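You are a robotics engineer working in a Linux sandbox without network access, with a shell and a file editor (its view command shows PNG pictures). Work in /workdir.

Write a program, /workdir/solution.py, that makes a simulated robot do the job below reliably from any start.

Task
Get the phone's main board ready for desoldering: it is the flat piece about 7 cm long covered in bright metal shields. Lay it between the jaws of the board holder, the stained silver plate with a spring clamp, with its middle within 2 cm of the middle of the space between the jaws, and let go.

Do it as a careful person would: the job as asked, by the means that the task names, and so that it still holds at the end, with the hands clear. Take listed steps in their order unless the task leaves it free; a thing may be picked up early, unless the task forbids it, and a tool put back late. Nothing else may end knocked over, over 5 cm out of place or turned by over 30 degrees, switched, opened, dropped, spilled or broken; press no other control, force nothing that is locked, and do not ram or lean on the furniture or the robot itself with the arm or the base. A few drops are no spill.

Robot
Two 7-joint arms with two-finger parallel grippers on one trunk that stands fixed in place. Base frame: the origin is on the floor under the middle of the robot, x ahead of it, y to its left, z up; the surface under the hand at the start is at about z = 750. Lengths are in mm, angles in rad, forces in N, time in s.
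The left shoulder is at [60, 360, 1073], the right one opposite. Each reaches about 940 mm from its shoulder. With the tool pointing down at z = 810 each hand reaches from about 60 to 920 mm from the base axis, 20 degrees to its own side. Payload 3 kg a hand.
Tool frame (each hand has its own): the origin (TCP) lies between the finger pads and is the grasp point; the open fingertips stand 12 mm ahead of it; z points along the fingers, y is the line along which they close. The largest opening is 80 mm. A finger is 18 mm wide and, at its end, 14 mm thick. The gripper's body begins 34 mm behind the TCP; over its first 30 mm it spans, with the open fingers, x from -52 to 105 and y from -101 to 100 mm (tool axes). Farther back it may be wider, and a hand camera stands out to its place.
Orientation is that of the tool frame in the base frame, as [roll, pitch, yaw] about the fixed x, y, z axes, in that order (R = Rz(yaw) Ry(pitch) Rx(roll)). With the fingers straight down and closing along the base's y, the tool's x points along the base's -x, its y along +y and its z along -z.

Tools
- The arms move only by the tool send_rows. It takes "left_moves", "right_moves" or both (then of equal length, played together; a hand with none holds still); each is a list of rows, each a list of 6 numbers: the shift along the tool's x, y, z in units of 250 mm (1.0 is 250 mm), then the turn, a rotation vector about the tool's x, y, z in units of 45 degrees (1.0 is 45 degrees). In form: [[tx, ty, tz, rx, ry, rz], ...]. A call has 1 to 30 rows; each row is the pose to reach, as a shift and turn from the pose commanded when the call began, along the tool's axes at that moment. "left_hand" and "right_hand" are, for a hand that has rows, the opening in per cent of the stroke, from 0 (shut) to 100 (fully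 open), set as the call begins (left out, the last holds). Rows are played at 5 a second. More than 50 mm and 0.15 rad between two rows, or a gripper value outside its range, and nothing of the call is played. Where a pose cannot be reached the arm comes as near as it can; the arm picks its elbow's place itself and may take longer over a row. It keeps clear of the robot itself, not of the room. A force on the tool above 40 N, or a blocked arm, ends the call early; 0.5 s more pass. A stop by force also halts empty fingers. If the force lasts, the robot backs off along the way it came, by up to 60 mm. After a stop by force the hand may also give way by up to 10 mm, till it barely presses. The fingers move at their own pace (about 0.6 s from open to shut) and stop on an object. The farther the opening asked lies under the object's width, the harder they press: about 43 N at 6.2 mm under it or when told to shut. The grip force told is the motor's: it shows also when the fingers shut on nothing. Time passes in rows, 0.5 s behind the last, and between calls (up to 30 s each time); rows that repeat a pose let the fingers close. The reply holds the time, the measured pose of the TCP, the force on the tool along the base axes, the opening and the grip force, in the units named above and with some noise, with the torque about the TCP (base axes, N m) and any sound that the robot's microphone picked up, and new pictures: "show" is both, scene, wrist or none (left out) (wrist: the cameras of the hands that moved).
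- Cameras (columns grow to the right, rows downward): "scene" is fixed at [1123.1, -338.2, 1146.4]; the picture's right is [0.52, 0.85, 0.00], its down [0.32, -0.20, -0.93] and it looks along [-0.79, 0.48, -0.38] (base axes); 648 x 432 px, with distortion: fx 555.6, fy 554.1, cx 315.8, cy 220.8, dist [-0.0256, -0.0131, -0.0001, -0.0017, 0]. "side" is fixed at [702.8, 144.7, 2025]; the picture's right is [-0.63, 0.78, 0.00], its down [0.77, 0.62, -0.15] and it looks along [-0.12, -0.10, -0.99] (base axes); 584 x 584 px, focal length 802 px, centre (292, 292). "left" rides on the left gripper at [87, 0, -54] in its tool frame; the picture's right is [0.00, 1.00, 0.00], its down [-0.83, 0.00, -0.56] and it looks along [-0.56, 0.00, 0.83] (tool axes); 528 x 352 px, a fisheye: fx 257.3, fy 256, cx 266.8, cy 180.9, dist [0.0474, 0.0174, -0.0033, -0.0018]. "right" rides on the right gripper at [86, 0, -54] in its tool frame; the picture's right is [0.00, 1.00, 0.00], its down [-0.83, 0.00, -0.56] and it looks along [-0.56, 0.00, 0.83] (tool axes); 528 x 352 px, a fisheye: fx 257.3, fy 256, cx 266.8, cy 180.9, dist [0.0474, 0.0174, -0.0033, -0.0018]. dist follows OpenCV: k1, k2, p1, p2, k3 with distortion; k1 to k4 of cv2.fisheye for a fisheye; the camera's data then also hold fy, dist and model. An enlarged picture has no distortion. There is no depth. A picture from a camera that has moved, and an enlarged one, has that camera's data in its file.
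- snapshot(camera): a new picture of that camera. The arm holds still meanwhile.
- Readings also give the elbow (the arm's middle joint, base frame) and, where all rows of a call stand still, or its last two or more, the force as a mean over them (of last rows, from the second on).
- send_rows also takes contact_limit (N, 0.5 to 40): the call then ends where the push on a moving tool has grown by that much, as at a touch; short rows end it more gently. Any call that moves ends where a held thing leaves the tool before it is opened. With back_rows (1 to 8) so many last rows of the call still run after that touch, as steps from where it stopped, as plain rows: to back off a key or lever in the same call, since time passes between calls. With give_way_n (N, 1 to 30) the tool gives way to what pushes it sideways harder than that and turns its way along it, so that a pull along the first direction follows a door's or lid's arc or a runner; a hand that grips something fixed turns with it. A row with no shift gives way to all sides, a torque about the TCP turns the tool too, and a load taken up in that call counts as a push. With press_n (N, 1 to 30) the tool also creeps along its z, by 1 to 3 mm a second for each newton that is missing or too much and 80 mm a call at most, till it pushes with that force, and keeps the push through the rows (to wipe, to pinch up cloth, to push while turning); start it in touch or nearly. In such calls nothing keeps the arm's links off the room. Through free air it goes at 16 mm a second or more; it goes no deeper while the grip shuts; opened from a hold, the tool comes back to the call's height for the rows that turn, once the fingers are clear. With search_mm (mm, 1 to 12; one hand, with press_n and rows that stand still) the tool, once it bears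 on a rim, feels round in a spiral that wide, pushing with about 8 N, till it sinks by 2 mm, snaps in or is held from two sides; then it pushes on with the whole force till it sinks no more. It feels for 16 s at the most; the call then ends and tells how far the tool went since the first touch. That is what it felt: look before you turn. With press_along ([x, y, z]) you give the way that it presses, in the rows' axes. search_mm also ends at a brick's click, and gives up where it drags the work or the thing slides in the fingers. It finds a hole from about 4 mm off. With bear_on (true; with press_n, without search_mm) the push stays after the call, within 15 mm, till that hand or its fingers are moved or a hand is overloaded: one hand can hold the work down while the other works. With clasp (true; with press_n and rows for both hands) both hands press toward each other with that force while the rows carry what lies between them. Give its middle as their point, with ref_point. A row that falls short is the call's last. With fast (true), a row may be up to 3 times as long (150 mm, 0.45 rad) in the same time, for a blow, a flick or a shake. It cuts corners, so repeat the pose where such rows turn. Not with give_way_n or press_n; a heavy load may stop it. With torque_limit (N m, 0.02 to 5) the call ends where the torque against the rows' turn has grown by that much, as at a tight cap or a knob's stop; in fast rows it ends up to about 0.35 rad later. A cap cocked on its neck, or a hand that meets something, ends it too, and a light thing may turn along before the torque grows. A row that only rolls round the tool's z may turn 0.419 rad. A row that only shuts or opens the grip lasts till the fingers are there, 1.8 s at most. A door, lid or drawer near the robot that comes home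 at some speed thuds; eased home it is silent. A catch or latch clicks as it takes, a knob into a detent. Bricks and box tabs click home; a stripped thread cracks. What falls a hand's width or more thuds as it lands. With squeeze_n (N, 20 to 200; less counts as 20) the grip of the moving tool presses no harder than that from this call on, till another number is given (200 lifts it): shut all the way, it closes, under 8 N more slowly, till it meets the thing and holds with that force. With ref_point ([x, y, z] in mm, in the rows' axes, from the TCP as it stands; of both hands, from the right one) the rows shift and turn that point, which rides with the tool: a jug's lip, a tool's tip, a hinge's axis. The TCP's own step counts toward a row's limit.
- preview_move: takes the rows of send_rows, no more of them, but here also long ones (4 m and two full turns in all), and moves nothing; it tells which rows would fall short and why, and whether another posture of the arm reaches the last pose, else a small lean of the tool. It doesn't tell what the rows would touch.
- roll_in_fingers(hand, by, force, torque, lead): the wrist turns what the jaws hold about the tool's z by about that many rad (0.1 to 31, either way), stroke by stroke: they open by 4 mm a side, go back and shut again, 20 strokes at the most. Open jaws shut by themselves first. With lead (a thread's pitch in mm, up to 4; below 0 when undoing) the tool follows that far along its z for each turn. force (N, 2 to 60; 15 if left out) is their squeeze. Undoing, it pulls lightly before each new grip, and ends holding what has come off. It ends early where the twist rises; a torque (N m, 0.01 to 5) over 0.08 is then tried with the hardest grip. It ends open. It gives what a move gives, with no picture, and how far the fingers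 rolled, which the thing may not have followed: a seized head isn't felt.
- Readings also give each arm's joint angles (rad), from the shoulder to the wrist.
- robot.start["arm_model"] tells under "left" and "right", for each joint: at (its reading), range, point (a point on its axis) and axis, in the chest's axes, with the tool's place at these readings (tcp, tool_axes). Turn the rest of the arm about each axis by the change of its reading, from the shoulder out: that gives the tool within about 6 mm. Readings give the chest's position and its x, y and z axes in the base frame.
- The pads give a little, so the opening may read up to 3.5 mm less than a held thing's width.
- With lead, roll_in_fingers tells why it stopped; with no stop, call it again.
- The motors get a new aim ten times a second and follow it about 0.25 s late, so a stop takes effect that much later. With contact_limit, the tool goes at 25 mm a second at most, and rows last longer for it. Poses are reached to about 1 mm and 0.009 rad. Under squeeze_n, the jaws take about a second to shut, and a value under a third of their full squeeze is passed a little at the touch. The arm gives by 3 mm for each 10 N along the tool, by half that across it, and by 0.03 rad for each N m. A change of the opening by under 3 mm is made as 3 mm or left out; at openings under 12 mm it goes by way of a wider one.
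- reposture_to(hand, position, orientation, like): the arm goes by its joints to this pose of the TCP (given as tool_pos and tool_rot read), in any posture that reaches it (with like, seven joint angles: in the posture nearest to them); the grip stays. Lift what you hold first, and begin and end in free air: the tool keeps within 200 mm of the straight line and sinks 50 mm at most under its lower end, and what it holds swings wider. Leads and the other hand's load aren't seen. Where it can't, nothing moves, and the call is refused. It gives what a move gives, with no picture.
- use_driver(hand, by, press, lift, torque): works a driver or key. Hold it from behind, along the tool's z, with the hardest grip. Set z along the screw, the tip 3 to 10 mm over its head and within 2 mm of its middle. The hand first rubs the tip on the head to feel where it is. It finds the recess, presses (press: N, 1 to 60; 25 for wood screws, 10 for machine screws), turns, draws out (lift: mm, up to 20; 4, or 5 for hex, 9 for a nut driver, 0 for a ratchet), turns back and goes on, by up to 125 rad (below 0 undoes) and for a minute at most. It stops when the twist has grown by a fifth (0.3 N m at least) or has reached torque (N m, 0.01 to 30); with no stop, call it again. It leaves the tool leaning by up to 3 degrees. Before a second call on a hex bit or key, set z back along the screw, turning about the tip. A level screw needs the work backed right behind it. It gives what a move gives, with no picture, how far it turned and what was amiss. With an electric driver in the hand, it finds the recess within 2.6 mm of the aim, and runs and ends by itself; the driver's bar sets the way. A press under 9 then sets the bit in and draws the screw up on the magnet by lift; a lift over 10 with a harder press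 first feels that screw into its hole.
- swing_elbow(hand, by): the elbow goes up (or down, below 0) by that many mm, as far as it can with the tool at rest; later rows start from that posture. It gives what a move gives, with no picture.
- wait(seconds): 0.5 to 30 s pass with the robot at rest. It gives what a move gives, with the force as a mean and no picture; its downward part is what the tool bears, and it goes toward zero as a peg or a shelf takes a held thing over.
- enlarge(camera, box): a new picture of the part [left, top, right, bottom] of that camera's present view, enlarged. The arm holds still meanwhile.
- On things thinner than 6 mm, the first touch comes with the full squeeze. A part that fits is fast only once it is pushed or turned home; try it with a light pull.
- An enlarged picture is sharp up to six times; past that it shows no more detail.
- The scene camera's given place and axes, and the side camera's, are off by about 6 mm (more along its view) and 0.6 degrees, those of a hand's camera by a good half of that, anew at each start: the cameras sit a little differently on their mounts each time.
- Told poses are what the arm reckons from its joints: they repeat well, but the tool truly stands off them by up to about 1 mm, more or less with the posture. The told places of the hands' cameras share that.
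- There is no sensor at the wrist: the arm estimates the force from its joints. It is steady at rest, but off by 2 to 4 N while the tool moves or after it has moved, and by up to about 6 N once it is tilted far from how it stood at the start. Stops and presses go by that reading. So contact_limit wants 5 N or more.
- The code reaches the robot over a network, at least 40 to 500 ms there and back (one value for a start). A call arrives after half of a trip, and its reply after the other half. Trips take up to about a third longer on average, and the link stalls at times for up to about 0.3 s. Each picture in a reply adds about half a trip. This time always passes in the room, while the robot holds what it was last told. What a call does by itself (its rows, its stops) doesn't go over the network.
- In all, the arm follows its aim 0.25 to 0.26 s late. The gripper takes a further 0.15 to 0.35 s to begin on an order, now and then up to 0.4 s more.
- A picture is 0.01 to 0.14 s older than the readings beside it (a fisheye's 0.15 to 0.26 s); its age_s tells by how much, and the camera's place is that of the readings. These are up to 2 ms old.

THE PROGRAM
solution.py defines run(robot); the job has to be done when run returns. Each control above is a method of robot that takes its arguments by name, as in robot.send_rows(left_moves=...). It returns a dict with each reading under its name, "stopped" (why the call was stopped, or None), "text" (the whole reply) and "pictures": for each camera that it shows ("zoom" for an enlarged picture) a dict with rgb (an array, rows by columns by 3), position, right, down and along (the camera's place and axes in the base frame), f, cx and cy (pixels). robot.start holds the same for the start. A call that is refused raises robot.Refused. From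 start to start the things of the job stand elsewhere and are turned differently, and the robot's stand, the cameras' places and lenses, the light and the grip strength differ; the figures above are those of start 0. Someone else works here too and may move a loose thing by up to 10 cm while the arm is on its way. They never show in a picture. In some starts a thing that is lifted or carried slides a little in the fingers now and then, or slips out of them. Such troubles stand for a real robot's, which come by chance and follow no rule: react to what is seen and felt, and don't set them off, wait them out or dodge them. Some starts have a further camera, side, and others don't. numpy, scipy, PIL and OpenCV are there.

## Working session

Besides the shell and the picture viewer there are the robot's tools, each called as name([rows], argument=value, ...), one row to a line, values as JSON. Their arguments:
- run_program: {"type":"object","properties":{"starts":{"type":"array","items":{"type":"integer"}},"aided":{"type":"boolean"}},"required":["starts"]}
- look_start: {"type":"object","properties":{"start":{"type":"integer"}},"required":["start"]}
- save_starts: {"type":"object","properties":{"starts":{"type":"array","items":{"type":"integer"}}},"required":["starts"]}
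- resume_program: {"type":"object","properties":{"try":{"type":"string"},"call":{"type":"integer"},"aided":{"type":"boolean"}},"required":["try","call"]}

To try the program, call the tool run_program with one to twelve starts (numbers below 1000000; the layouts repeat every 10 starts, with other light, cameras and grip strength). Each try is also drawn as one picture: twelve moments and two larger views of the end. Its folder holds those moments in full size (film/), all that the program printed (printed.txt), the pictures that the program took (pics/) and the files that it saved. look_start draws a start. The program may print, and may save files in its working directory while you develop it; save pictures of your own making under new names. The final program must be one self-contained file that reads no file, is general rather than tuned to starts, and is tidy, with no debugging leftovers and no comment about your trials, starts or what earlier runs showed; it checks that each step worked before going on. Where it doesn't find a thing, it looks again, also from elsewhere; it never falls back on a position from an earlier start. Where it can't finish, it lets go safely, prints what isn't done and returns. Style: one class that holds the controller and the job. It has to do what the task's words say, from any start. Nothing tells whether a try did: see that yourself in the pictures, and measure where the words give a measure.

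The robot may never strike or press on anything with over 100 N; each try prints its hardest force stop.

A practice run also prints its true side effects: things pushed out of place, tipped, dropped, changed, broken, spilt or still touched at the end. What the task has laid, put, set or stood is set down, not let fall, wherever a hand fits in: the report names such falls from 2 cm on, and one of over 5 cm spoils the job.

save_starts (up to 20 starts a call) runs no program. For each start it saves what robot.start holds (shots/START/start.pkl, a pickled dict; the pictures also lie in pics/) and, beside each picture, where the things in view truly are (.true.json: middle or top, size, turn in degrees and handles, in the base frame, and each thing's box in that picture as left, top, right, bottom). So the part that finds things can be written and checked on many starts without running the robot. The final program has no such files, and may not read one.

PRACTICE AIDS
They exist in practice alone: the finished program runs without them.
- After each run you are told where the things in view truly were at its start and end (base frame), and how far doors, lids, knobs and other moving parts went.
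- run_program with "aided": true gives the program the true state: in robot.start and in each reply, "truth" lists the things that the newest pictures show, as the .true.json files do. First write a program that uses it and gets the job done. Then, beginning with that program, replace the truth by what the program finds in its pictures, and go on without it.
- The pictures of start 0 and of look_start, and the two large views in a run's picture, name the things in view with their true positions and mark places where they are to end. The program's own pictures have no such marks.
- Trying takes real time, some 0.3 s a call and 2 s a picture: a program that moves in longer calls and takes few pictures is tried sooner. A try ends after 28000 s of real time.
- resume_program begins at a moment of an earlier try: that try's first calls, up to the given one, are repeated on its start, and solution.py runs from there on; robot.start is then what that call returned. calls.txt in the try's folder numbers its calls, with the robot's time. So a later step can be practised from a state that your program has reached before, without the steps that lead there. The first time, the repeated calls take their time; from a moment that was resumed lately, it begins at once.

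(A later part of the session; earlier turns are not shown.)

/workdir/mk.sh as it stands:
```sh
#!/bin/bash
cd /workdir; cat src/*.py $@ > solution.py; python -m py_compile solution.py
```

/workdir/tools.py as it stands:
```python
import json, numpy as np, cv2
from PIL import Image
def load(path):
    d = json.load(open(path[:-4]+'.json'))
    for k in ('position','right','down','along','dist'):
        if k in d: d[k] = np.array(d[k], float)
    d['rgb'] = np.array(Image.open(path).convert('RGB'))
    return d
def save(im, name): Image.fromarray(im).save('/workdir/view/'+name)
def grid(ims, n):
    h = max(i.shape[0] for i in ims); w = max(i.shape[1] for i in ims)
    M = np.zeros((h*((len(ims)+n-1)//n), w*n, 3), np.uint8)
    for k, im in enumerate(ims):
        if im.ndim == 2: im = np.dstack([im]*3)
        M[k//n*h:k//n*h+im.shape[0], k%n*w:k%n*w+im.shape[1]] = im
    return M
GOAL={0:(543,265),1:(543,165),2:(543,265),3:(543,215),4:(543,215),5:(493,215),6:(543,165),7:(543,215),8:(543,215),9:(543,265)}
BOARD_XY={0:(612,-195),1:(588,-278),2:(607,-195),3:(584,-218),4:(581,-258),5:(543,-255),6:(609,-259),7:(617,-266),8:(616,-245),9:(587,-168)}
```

```bash
cd /workdir; cp solution.py final_v1.py; ./mk.sh dev.py; cat src/b_geo.py src/c_models.py src/d_vision.py
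```

```text
# ---------------------------------------------------------------- geometry

def pose_of(x=0.0, y=0.0, z=0.0, yaw=0.0, pitch=0.0, roll=0.0):
    pose = np.eye(4)
    pose[:3, :3] = Rotation.from_euler("xyz", [roll, pitch, yaw]).as_matrix()
    pose[:3, 3] = x, y, z
    return pose


def apply(pose, points):
    return np.asarray(points, float) @ pose[:3, :3].T + pose[:3, 3]


def shifted(pose, by):
    """The pose moved along the base axes."""
    return pose_of(*by) @ pose


def at_height(pose, z):
    return shifted(pose, (0, 0, z - pose[2, 3]))


def between(a, b):
    """Pose b in the axes of pose a."""
    return np.linalg.inv(a) @ b


def gap(a, b):
    """The distance and the angle between two poses."""
    step = between(a, b)
    return np.linalg.norm(step[:3, 3]), Rotation.from_matrix(step[:3, :3]).magnitude()


def line(a, b, step):
    """Poses on the way from a to b, step mm apart at the most and with a turn to match."""
    distance, angle = gap(a, b)
    count = int(max(distance / step, angle / min(0.12, step / 60))) + 1
    shift, turn = between(a, b)[:3, 3], Rotation.from_matrix(between(a, b)[:3, :3]).as_rotvec()
    return [a @ pose_of(*shift * i / count, *Rotation.from_rotvec(turn * i / count).as_euler("xyz")[::-1])
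            for i in range(1, count + 1)]


def yaw_of(pose):
    return float(np.arctan2(pose[1, 0], pose[0, 0]))


def tilt_of(pose):
    return float(np.arccos(min(1.0, abs(pose[2, 2]))))


def wrap(angle):
    return (angle + np.pi) % (2 * np.pi) - np.pi


def project(picture, points):
    """Pixel positions of base-frame points."""
    ray = np.asarray(points, float) - picture["position"]
    x, y, z = (ray @ np.asarray(picture[axis]) for axis in ("right", "down", "along"))
    k = picture.get("dist")
    if picture.get("model") == "fisheye":
        radius = np.hypot(x, y) + 1e-9
        angle = np.arctan2(radius, z)
        scale = angle * np.polyval([*k[3::-1], 1], angle ** 2) / radius
    else:
        scale = 1 / np.maximum(z, 1e-3)
        if k is not None:
            scale = scale * np.polyval([k[1], k[0], 1], np.minimum((x * x + y * y) * scale ** 2, 1.5))
    return np.stack([picture["cx"] + picture["f"] * x * scale,
                     picture["cy"] + picture.get("fy", picture["f"]) * y * scale], -1)


def in_view(picture, pixels):
    rows, columns = picture["rgb"].shape[:2]
    return np.all((pixels > 1) & (pixels < (columns - 2, rows - 2)), -1)


def sample(image, pixels):
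    pixels = np.clip(pixels, -9, 9999).astype(np.float32)
    return cv2.remap(image, pixels[..., 0], pixels[..., 1], cv2.INTER_LINEAR, borderMode=cv2.BORDER_REPLICATE)


# ---------------------------------------------------------------- drawings

# A picture's channels; in the middle one, plain grey stays dark even beside the blue mat's shadows.
RED, DEEP_BLUE, BLUE = range(3)
CHANNELS = np.float32([[1, 0, 0], [-1.5, 0, 2.5], [0, 0, 1]])


def box(x, y, length, width):
    return [(x + i * length / 2, y + j * width / 2) for i, j in ((-1, -1), (1, -1), (1, 1), (-1, 1))]


def disc(x, y, radius):
    return [(x + radius * np.cos(a), y + radius * np.sin(a)) for a in np.arange(0.5, 8) * np.pi / 4]


def face(outline, z, tone, blue, contrast, reach, channel=RED, wall=0.0):
    """A flat face of a thing, its outline anticlockwise.

    tone and blue are its tones in the drawing's two channels. contrast is 1 or -1 where it is brighter or
    darker than its surroundings in the given channel, 0 where it may be either. reach is how far off its
    edges can be told from their neighbours (0: they are not used). wall is its side's height.
    """
    return dict(outline=np.array(outline, float), z=z, tones=(tone, blue), contrast=contrast,
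                reach=reach, channel=channel, wall=wall)


def drawing(faces, rim, plane, spacing):
    """A thing's faces with points along their edges; rim names two channels and the tones around it (None: any)."""
    edges = []
    for f in faces:
        if not f["reach"]:
            continue
        for a, b in zip(f["outline"], np.roll(f["outline"], -1, 0)):
            length = np.linalg.norm(b - a)
            count = max(1, int(length / spacing))
            normal = (b - a)[::-1] * (1, -1) / length
            edges += [(*(a + (b - a) * (i + 0.5) / count), f["z"], *normal, 0,
                       f["contrast"], f["reach"], f["channel"], f["wall"]) for i in range(count)]
    edges = np.array(edges)
    return dict(faces=faces, rim=rim, plane=plane, spacing=spacing, points=edges[:, :3],
                normals=edges[:, 3:6], contrast=edges[:, 6], reach=edges[:, 7],
                channel=edges[:, 8].astype(int), wall=edges[:, 9])


# The board: origin in the middle of its underside, x along it, the tabs toward -y.
BOARD_OUTLINE = [(-30.9, -13.9), (-26.7, -14), (-25, -7), (-6.4, -7.2), (-6.5, -19.1), (10.3, -19.6), (11, -7.2),
                 (19.1, -7.3), (19.2, -19.4), (25.8, -19.8), (28.2, -13.3), (26.6, -7.3), (30.9, -7.2),
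                 (30.9, 19.6), (-21.8, 19.7), (-30.9, 17.8)]
SHIELD_HOLES = (
    [disc(4.3, y, 0.5) for y in (-2.7, 2.8, 8.3)] + [disc(11, y, 0.5) for y in (0.9, 5.2)]
    + [disc(x, y, 0.5) for x in (8.2, 10.4, 12.6, 22.1, 24.35, 26.6) for y in (-1.3, 7.4)]
    + [box(x, 2.8, 1.75, 1.15) for x in (7.55, 10.35, 13.1, 22.05, 24.55, 27.05)]
    + [box(x, y, 0.75, 1.85) for x in (14.6, 17.35) for y in (-2.75, 0, 5.5, 8.25)])
BOARD = drawing([
    face(BOARD_OUTLINE, 1, 0.2, 0.15, -1, 5, BLUE, wall=1),
    face([(-29.7, -1.8), (-26, -6.2), (-3.7, -6.3), (-1.1, -3.8), (-1.1, 16.9), (-3.8, 18.9), (-25, 18.5),
          (-29.7, 14.5)], 3, 0.9, 0.9, 1, 2, wall=2),
    face([(-28.8, -1.4), (-25.6, -5.3), (-4.1, -5.4), (-2, -3.4), (-2, 16.4), (-4.1, 18), (-24.6, 17.6),
          (-28.8, 14.1)], 3, 0.25, 0.2, -1, 2, wall=-2),
    face([(-25.4, 5.5), (-21.9, -2.6), (-18.4, -2.6), (-18.4, 12.6), (-14.9, 14.4), (-14.9, 17.3), (-18.9, 14.4),
          (-25.4, 16.4), (-25.4, 12.9), (-23.9, 12.5)], 2, 0.9, 0.9, 1, 3, wall=1),
    face(box(-9.3, 4.9, 12.4, 12.4), 1, 0.55, 0.5, 1, 0),
    face(box(-9.3, 4.9, 8, 8), 1, 0.35, 0.15, -1, 0),
    face([(1.1, 13), (23.4, 13), (25.7, 15.2), (25.2, 19.1), (1.9, 19.1)], 3, 0.9, 0.9, 1, 3, wall=2),
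    face(box(15.33, 2.8, 27.75, 18.4), 3, 0.9, 0.9, 1, 3, wall=2),
    *(face(hole, 3, 0.2, 0.2, -1, 1) for hole in SHIELD_HOLES),
], {RED: None, BLUE: 0.65}, plane=2.5, spacing=1.5)

# The board lying upside down, turned over about its y axis.
BOARD_BACK = drawing([face([(-x, y) for x, y in BOARD_OUTLINE[::-1]], 3, 0.25, 0.25, -1, 5, DEEP_BLUE)],
                     {DEEP_BLUE: 0.9, BLUE: 0.65}, plane=3, spacing=1.5)

# The holder: origin on its plate midway between the jaws, x toward the sprung jaw.
HOLDER = drawing([
    face([(-28, -40.3), (76, -40.3), (79.5, -37), (79.5, 37), (76, 40.3), (-28, 40.3)], 0, 0.8, 0.8, 1, 6, wall=3),
    face(box(-31, 0, 6, 80.6), 0, 0.7, 0.7, 1, 0),
    *(face(disc(x, y, r), 0, 0.6, 0.58, -1, 0) for x, y, r in ((3, -3, 17), (-21, 28, 9), (-21, -27, 9))),
    face(box(-36.45, 0, 6.5, 73.6), 6.7, 0.8, 0.8, 0, 2),
    *(face(box(-36.35, y, 11.7, 5.7), 11.9, 0.7, 0.7, 0, 1) for y in (-0.25, 11.65)),
    *(face(disc(20.4, y, 2.3), 0, 0.15, 0.3, -1, 4) for y in (-32.9, 32.9)),
    face([(52.5, 25.3), (62.5, 26), (64.8, 28.5), (67, 26.5), (77.1, 26.9), (77.5, 39.6), (52.4, 39.5)],
         0, 0.2, 0.2, -1, 6),
], {RED: 0.15, BLUE: None}, plane=0, spacing=2.5)


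# ---------------------------------------------------------------- finding a drawing in a picture

def channels_of(picture):
    return np.clip(picture["rgb"] @ CHANNELS.T, 0, 255)


def template(model, yaw, resolution):
    """For each of its two channels: the drawing seen from above, and its mask."""
    fine, rim = 4, 5
    half = int(max(np.abs(f["outline"]).max() for f in model["faces"]) * 1.2 / resolution + rim)
    size = (2 * half + 1) * fine
    turn = pose_of(yaw=yaw)[:2, :2]
    tones, inside = np.zeros((size, size, 2), np.float32), np.zeros((size, size), np.uint8)
    for f in model["faces"]:
        corners = np.round((f["outline"] @ turn.T * fine / resolution + (size - 1) / 2) * 8).astype(np.int32)
        cv2.fillPoly(tones, [corners], f["tones"], shift=3)
        cv2.fillPoly(inside, [corners], 1, shift=3)
    around = cv2.distanceTransform(1 - inside, cv2.DIST_L2, 3) < rim * fine / resolution
    layers = []
    for i, rim_tone in enumerate(model["rim"].values()):
        tone = np.where(inside, tones[..., i], 0.4 if rim_tone is None else rim_tone)
        mask = inside if rim_tone is None else around
        tone, mask = (cv2.resize(a.astype(np.float32), (2 * half + 1,) * 2, interpolation=cv2.INTER_AREA)
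                      for a in (tone, mask))
        layers.append((cv2.GaussianBlur(tone, (0, 0), 0.7), mask))
    return layers


def search(model, picture, plane, extent, yaws, resolution, count):
    """The most likely poses of a thing lying in a plane, within extent (x, y) of the plane's origin."""
    templates = [template(model, yaw, resolution) for yaw in yaws]
    half = templates[0][0][0].shape[0] // 2
    xs, ys = (np.arange(-(int(e / resolution) + half), int(e / resolution) + half + 1) * resolution for e in extent)
    fine = np.meshgrid(*((v[:, None] + np.array([-0.25, 0.25]) * resolution).ravel() for v in (xs, ys)))
    pixels = project(picture, apply(plane, np.dstack([*fine, np.full_like(fine[0], model["plane"])])))
    view = np.dstack([sample(channels_of(picture), pixels) / 255, in_view(picture, pixels)]).astype(np.float32)
    view = cv2.GaussianBlur(cv2.resize(view, (len(xs), len(ys)), interpolation=cv2.INTER_AREA), (0, 0), 0.7)
    channels = [np.ascontiguousarray(view[..., c]) for c in model["rim"]]
    scores = []
    for layers in templates:
        score = 0
        for image, (tone, mask) in zip(channels, layers):
            weight = mask / mask.sum()
            tone = tone - (tone * weight).sum()
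            mean, square, product = (cv2.matchTemplate(a, b, cv2.TM_CCORR) for a, b in
                                     ((image, weight), (image * image, weight), (image, tone * weight)))
            score = score + product / np.sqrt((np.abs(square - mean ** 2) + 4e-4) * (tone ** 2 * weight).sum()) / 2
        scores.append(score * view[half:-half, half:-half, 3])
    scores = np.array(scores)
    grid_x, grid_y = np.meshgrid(xs[half:-half], ys[half:-half])
    poses = []
    for _ in range(count):
        turn, row, column = np.unravel_index(scores.argmax(), scores.shape)
        x, y = grid_x[row, column], grid_y[row, column]
        poses.append((float(scores[turn, row, column]), plane @ pose_of(x, y, yaw=yaws[turn])))
        near = np.hypot(grid_x - x, grid_y - y) < 20
        scores[(np.abs(wrap(np.asarray(yaws) - yaws[turn])) < 0.8)[:, None, None] & near] = -1
    return poses


def find_edges(model, picture, image, pose, reach):
    """Looks up to reach mm across each of the drawing's visible edges for that edge in the picture.

    Returns the edge points (the thing's axes), where they were seen (pixels), the picture's
    directions across them, their misses (mm) and how clear each is (0 to 1).
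    """
    points, normals = model["points"].copy(), model["normals"]
    eye = apply(np.linalg.inv(pose), picture["position"]) - points
    wall_shows = model["wall"] * (eye * normals).sum(1) / np.abs(eye[:, 2])
    dark_wall = (wall_shows > 0) & (model["wall"] > 0) & (model["contrast"] < 0)
    points[dark_wall, 2] -= model["wall"][dark_wall]
    used = (model["reach"] >= reach) & (dark_wall | (wall_shows < 0.25))
    used &= in_view(picture, project(picture, apply(pose, points)))
    points, normals, contrast, channel = points[used], normals[used], model["contrast"][used], model["channel"][used]
    if len(points) < 20:
        return None
    along = np.cross([0, 0, 1], normals)
    steps = np.linspace(-reach, reach, 25)
    profile = 0
    for side in (-0.15, 0, 0.15):
        line = (points + side * min(reach, 2) * along)[:, None] + steps[:, None] * normals[:, None]
        profile = profile + sample(image, project(picture, apply(pose, line)))[np.arange(len(points)), :, channel] / 3
    fall = profile[:, :-4] + profile[:, 1:-3] - profile[:, 3:-1] - profile[:, 4:]
    fall = np.where(contrast[:, None] == 0, np.abs(fall), fall * contrast[:, None]) / 2
    fall /= profile.mean(1, keepdims=True) + 20
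    steps = steps[2:-2]
    best = (fall * np.exp(-0.5 * (steps / reach) ** 2))[:, 1:-1].argmax(1) + 1
    before, peak, after = (fall[np.arange(len(best)), best + i] for i in (-1, 0, 1))
    summit = np.clip((after - before) / (4 * peak - 2 * (before + after) + 1e-6), -1, 1)
    miss = steps[best] + summit * (steps[1] - steps[0])
    clear = np.clip(peak / 0.12 - 0.25, 0, 1) * (peak >= np.maximum(before, after) * 0.97)
    seen = project(picture, apply(pose, points + miss[:, None] * normals))
    tangent = project(picture, apply(pose, points + miss[:, None] * normals + along)) - seen
    across = tangent[:, ::-1] * (1, -1) / np.linalg.norm(tangent, axis=1, keepdims=True)
    return points, seen, across, miss, clear


def fit(model, picture, guess, widest, slack_z, slack_tilt):
    """Refines a pose on edges up to widest mm off; height and tilt are held to the guess with the given slack.

    Returns the share of the edges that were found in place, and the pose.
    """
    image = channels_of(picture)
    pixel = np.linalg.norm(guess[:3, 3] - picture["position"]) / picture["f"]
    slack = np.array([20, 20, slack_z, 0.3, slack_tilt, slack_tilt])
    change = np.zeros(6)
    finest = max(0.7, 3 * pixel)
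    for reach in (max(r, finest) for r in (4, 3, 2, 2, 1, 1, 0.7, 0.7) if r <= widest):
        edges = find_edges(model, picture, cv2.GaussianBlur(image, (0, 0), max(0.6, reach / pixel / 8)),
                           guess @ pose_of(*change), reach)
        if edges is None:
            return 0.0, guess
        points, seen, across, miss, clear = edges

        def errors(c):
            off = ((project(picture, apply(guess @ pose_of(*c), points)) - seen) * across).sum(1) * pixel / (reach / 7)
            return np.r_[clear * off / (1 + off * off) ** 0.25, c / slack]

        change = least_squares(errors, change, loss="soft_l1", x_scale=[1, 1, 1, .02, .02, .02], max_nfev=12).x
    return float(np.mean(clear * (np.abs(miss) < finest / 2.5))), guess @ pose_of(*change)


def features(picture):
    """Pixel positions of the small details in an enlarged picture, and their looks."""
    grey = cv2.cvtColor(picture["rgb"], cv2.COLOR_RGB2GRAY)
    spots, looks = cv2.SIFT_create(contrastThreshold=0.02).detectAndCompute(grey, None)
    return np.array([spot.pt for spot in spots]).reshape(-1, 2), looks


def camera_pose(picture):
    pose = pose_of(*picture["position"])
    pose[:3, :3] = np.transpose([picture[axis] for axis in ("right", "down", "along")])
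    return pose


def marks_of(model, picture, pose):
    """The details on a flat thing of known pose: their places on it, and their looks."""
    pixels, looks = features(picture)
    camera = between(pose @ pose_of(z=model["plane"]), camera_pose(picture))
    rays = np.c_[(pixels - (picture["cx"], picture["cy"])) / picture["f"], np.ones(len(pixels))] @ camera[:3, :3].T
    places = camera[:3, 3] - rays * camera[2, 3] / rays[:, 2:]
    outline = model["faces"][0]["outline"].astype(np.float32)
    inside = np.array([cv2.pointPolygonTest(outline, (x, y), False) > 0 for x, y, _ in places])
    return places[inside], looks[inside]


def recognise(model, marks, picture):
    """The poses, however steep, that a flat thing may have by where its marks show in a picture."""
    pixels, looks = features(picture)
    if len(pixels) < 10:
        return []
    matches = {a.trainIdx: a.queryIdx for a, b in cv2.BFMatcher().knnMatch(marks[1], looks, k=2)
               if a.distance < 0.85 * b.distance}
    if len(matches) < 8:
        return []
    places, pixels = marks[0][list(matches.values())], pixels[list(matches)]
    agree = cv2.findHomography(places[:, :2], pixels, cv2.RANSAC, 5)[1].ravel() > 0
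    if agree.sum() < 8:
        return []
    lens = np.array([[picture["f"], 0, picture["cx"]], [0, picture["f"], picture["cy"]], [0, 0, 1]])
    _, turns, shifts, _ = cv2.solvePnPGeneric(places[agree], pixels[agree], lens, None, flags=cv2.SOLVEPNP_IPPE)
    return [camera_pose(picture) @ pose_of(*shift.ravel(), *Rotation.from_rotvec(turn.ravel()).as_euler("xyz")[::-1])
            @ pose_of(z=-model["plane"]) for turn, shift in zip(turns, shifts)
            if np.isfinite([turn, shift]).all() and 40 < shift[2, 0] < 400]
```

run_program(starts=[11502,7066], aided=true)

```text
start 11502: the program ran to its end; ended at 185 s after 87 calls; force stops 0; side effects: none; picture: runs/044_start11502/film.png
truly, at the start (base frame, mm): phone main board middle [607.0, -195.0, 754.0], turned -90.0 degrees; holder jaws top [543.0, 265.0, 772.0], turned -64.0 degrees; soldering iron middle [471.0, 305.0, 764.0], turned 180.0 degrees; zoom knob middle [522.0, 427.0, 997.0], turned to 0.0 degrees (shut 0.0, open 270.0); board holder middle [560.0, 273.0, 769.0], turned -64.0 degrees; holder jaw middle [569.0, 278.0, 771.0], slid to -3.0 (shut -3.0, open 8.0); copper wick end middle [550.0, 306.0, 765.0], turned to 0.0 degrees (shut -60.0, open 60.0); solder wick spool middle [511.0, 355.0, 764.0], turned -90.0 degrees; toothbrush middle [525.0, 117.0, 758.0], turned 129.0 degrees; microscope head middle [562.0, 450.0, 1048.0], slid to -0.0 (shut -20.0, open 20.0); focus knob middle [661.0, 374.0, 965.0], turned to -0.2 degrees (shut -300.0, open 300.0); solder paste jar middle [566.0, 370.0, 775.0], turned 10.0 degrees; crumpled tissue middle [600.0, 140.0, 760.0]; steel dipping dish middle [705.0, -310.0, 764.0], turned -90.0 degrees; used wick piece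 middle [551.0, 86.0, 753.0], turned -90.0 degrees; soldering iron cord middle [491.0, 195.0, 687.0]
truly, at the end (base frame, mm): phone main board middle [545.0, 262.0, 773.0], turned -65.0 degrees; holder jaws top [543.0, 265.0, 772.0], turned -65.0 degrees; grey screwdriver middle [528.0, 43.0, 761.0], turned 125.0 degrees; flux syringe cap middle [529.0, 10.0, 762.0], turned 118.0 degrees; toothbrush middle [525.0, 117.0, 758.0], turned 129.0 degrees; used wick piece middle [551.0, 86.0, 753.0], turned -90.0 degrees; flux syringe middle [562.0, 28.0, 762.0], turned 118.0 degrees; earpiece speaker middle [554.0, -2.0, 754.0], turned -89.0 degrees; stencil case middle [512.0, -50.0, 754.0], turned -90.0 degrees; plastic pry pick middle [545.0, -50.0, 753.0], turned -90.0 degrees; steel spatula middle [608.0, 107.0, 755.0], turned 128.0 degrees; crumpled tissue middle [600.0, 140.0, 760.0]; charging board middle [627.0, 64.0, 754.0], turned -90.0 degrees; flex cable middle [633.0, 39.0, 755.0], turned -90.0 degrees; phone battery middle [617.0, -30.0, 760.0], turned -91.0 degrees; alcohol bottle cap middle [697.0, 62.0, 868.0], turned -138.0 degrees
truly, parts that move: zoom knob turns from 0 (shut) to 270 (open) degrees: 0 at the start, 0 to 0 on the way, 0 at the end; holder jaw slides from -3 (shut) to 8 (open) mm: -3 at the start, -3 to 0.8 on the way, -0 at the end; copper wick end turns from -60 (shut) to 60 (open) degrees: 0 at the start, 0 to 0 on the way, 0 at the end; microscope head slides from -20 (shut) to 20 (open) mm: -0 at the start, -0 to -0 on the way, -0 at the end; focus knob turns from -300 (shut) to 300 (open) degrees: -0.2 at the start, -0.2 to -0.2 on the way, -0.2 at the end; plate temperature dial turns from 0 (shut) to 270 (open) degrees: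 0 at the start, 0 to 0 on the way, 0 at the end; ring light thumbscrew turns from 0 (shut) to 360 (open) degrees: -0 at the start, -0 to -0 on the way, -0 at the end; copper wick root turns from -60 (shut) to 60 (open) degrees: 2.2 at the start, 2.2 to 2.3 on the way, 2.3 at the end
The board is clamped between the jaws of the holder.

start 7066: the program ran to its end; ended at 122 s after 70 calls; force stops 0; side effects: none; picture: runs/044_start7066/film.png
truly, at the start (base frame, mm): phone main board middle [609.0, -259.0, 754.0], turned -90.0 degrees; holder jaws top [543.0, 165.0, 772.0], turned -64.0 degrees; zoom knob middle [522.0, 327.0, 997.0], turned to 0.0 degrees (shut 0.0, open 270.0); ring light thumbscrew middle [538.0, 307.0, 971.0], turned to -0.0 degrees (shut 0.0, open 360.0); microscope head middle [562.0, 350.0, 1048.0], slid to -0.0 (shut -20.0, open 20.0); focus knob middle [661.0, 274.0, 965.0], turned to -0.2 degrees (shut -300.0, open 300.0); soldering iron middle [471.0, 205.0, 764.0], turned 180.0 degrees; solder wick spool middle [511.0, 255.0, 764.0], turned -90.0 degrees; copper wick middle middle [540.0, 220.0, 764.0], turned to 0.2 degrees (shut -60.0, open 60.0); copper wick end middle [550.0, 206.0, 765.0], turned to 0.0 degrees (shut -60.0, open 60.0); holder jaw middle [569.0, 178.0, 771.0], slid to -3.0 (shut -3.0, open 8.0); board holder middle [560.0, 173.0, 769.0], turned -64.0 degrees; solder paste jar middle [566.0, 270.0, 775.0], turned 10.0 degrees; plastic pry pick middle [545.0, -150.0, 753.0], turned -90.0 degrees; stencil case middle [512.0, -150.0, 754.0], turned -90.0 degrees; steel dipping dish middle [705.0, -410.0, 764.0], turned -90.0 degrees
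truly, at the end (base frame, mm): phone main board middle [545.0, 162.0, 773.0], turned -65.0 degrees; holder jaws top [543.0, 165.0, 772.0], turned -64.0 degrees; toothbrush middle [525.0, 17.0, 758.0], turned 129.0 degrees; soldering iron middle [471.0, 205.0, 764.0], turned 180.0 degrees; used wick piece middle [551.0, -14.0, 753.0], turned -90.0 degrees; grey screwdriver middle [528.0, -57.0, 761.0], turned 125.0 degrees; board holder middle [560.0, 174.0, 769.0], turned -64.0 degrees; crumpled tissue middle [600.0, 40.0, 760.0]; holder jaw middle [572.0, 179.0, 771.0], slid to -0.0 (shut -3.0, open 8.0); zoom knob middle [522.0, 327.0, 997.0], turned to 0.0 degrees (shut 0.0, open 270.0); flux syringe cap middle [529.0, -90.0, 762.0], turned 118.0 degrees; steel spatula middle [608.0, 7.0, 755.0], turned 128.0 degrees; flux syringe middle [562.0, -72.0, 762.0], turned 118.0 degrees; copper wick end middle [550.0, 206.0, 765.0], turned to 0.0 degrees (shut -60.0, open 60.0); copper wick middle middle [540.0, 220.0, 764.0], turned to 0.2 degrees (shut -60.0, open 60.0); soldering iron cord middle [491.0, 95.0, 687.0]
truly, parts that move: zoom knob turns from 0 (shut) to 270 (open) degrees: 0 at the start, 0 to 0 on the way, 0 at the end; ring light thumbscrew turns from 0 (shut) to 360 (open) degrees: -0 at the start, -0 to -0 on the way, -0 at the end; microscope head slides from -20 (shut) to 20 (open) mm: -0 at the start, -0 to -0 on the way, -0 at the end; focus knob turns from -300 (shut) to 300 (open) degrees: -0.2 at the start, -0.2 to -0.2 on the way, -0.2 at the end; copper wick middle turns from -60 (shut) to 60 (open) degrees: 0.2 at the start, 0.2 to 0.2 on the way, 0.2 at the end; copper wick end turns from -60 (shut) to 60 (open) degrees: 0 at the start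, 0 to 0 on the way, 0 at the end; holder jaw slides from -3 (shut) to 8 (open) mm: -3 at the start, -3 to 1.4 on the way, -0 at the end; tweezers arm turns from 0 (shut) to 3 (open) degrees: -0 at the start, -0 to -0 on the way, -0 at the end
The board is clamped between the jaws of the holder.
```

```bash
cd /workdir; cat pics.py | head -40; cat runs/043_start11502/pics/010_zoom.json | head -40 | tr -d '\n ' ; echo; ls runs/043_start11502/pics/*_zoom.png | wc -l; cat lib.py | head -40
```

```text
import sys,glob
from tools import *
def at(run,times,size=400,n=3,kind='zoom'):
    L=[l.split() for l in open(f'runs/{run}/calls.txt') if l[0].isdigit()]
    T={int(l[0]):float(l[1]) for l in L}
    fs=glob.glob(f'runs/{run}/pics/*_{kind}.png'); ims=[]
    for t in times:
        f=min(fs,key=lambda f:abs(T.get(int(f.split('/')[-1].split('_')[0]),-1e3)-t))
        im=load(f)['rgb']; ims.append(cv2.resize(im,(size,size*im.shape[0]//im.shape[1]),interpolation=cv2.INTER_AREA)); print(f)
    save(grid(ims,n),'a.png')
if __name__=='__main__':
    at(sys.argv[1],[float(x) for x in sys.argv[2].split(',')],*[int(x) if x.isdigit() else x for x in sys.argv[3:]])
{"position":[413.7,-259.5,1013.4],"right":[-0.0008,1.0,0.0004],"down":[0.8261,0.0004,0.5635],"along":[0.5635,0.0008,-0.8261],"f":1474.6,"cx":-18.5,"cy":211.6,"age_s":0.237}
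208
import numpy as np, cv2, pickle
from scipy.spatial.transform import Rotation as Rot

def down(yaw, tilt=0.0):
    """Tool pointing down; yaw 0 is the start orientation."""
    return Rot.from_euler('z', yaw).as_matrix() @ np.diag([-1., 1., -1.]) @ Rot.from_euler('y', tilt).as_matrix()

class Ctl:
    def __init__(s, robot):
        s.r = robot; s.last = robot.start
        s.cmd = {h: s.pose(h) for h in ('left', 'right')}
    def pose(s, h):
        return np.array(s.last[h+'_tool_pos'], float), Rot.from_euler('xyz', s.last[h+'_tool_rot']).as_matrix()
    def rows(s, h, p, R, step=40, astep=0.12):
        p0, R0 = s.cmd[h]
        d = R0.T @ (np.array(p, float) - p0); rv = Rot.from_matrix(R0.T @ R).as_rotvec()
        n = int(max(1, np.ceil(np.linalg.norm(d)/step), np.ceil(np.linalg.norm(rv)/astep)))
        return [list(np.r_[d/250, rv/(np.pi/4)]*(i+1)/n) for i in range(n)]
    def move(s, h, p, R=None, step=40, hold=1, **kw):
        if R is None: R = s.cmd[h][1]
        rows = s.rows(h, p, R, step)
        rows += [rows[-1]]*hold
        s.last = s.r.send_rows(**{h+'_moves': rows[:30]}, **kw)
        s.cmd[h] = (np.array(p, float), R) if not s.last['stopped'] else s.pose(h)
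        print('move', h, np.round(p,1), '->', s.last[h+'_tool_pos'], s.last[h+'_tool_rot'], 'F', s.last[h+'_wrist_force'], 'w', s.last[h+'_grip_width'], s.last['stopped'])
        return s.last
def truth(rep, name):
    t = rep['truth']
    if isinstance(t, dict): t = t.get('things', t)
    for x in t:
        if x['name'] == name: return x

def project(pic, P):
    """Pixel (u, v) of base-frame points P (..., 3)."""
    d = np.asarray(P, float) - np.asarray(pic['position'])
    x, y, z = d @ np.asarray(pic['right']), d @ np.asarray(pic['down']), d @ np.asarray(pic['along'])
    k = pic.get('dist')
    if pic.get('model') == 'fisheye':
        r = np.hypot(x, y) + 1e-9
        t = np.arctan2(r, z); t2 = t*t
```

```bash
cd /workdir; cat > mont.py <<'E'
import sys,glob,cv2,numpy as np
run=sys.argv[1]; t0,t1=float(sys.argv[2]),float(sys.argv[3]); size=int(sys.argv[4]); n=int(sys.argv[5])
L=[l.split() for l in open(f'runs/{run}/calls.txt') if l[0].isdigit()]
T={int(l[0]):float(l[1]) for l in L}
fs=sorted(glob.glob(f'runs/{run}/pics/*_zoom.png'),key=lambda f:int(f.split('/')[-1].split('_')[0]))
ims=[]
for f in fs:
    k=int(f.split('/')[-1].split('_')[0]); t=T.get(k,-1)
    if t0<=t<=t1:
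        im=cv2.imread(f); s=size/max(im.shape[:2]); im=cv2.resize(im,None,fx=s,fy=s,interpolation=cv2.INTER_AREA)
        c=np.zeros((size*3//4,size,3),np.uint8); im=cv2.resize(im,(size,size*3//4),interpolation=cv2.INTER_AREA); c[:]=im
        cv2.putText(c,f'{k} {t:.0f}s',(2,14),0,0.45,(0,255,255),1); ims.append(c)
while len(ims)%n: ims.append(np.zeros_like(ims[0]))
cv2.imwrite('view/m.png',np.vstack([np.hstack(ims[i:i+n]) for i in range(0,len(ims),n)]))
print(len(ims))
E
python mont.py 043_start11502 0 900 170 9; cp view/m.png view/m1.png; python mont.py 043_start11502 900 2200 170 10; cp view/m.png view/m2.png
```

```text
72
130
```

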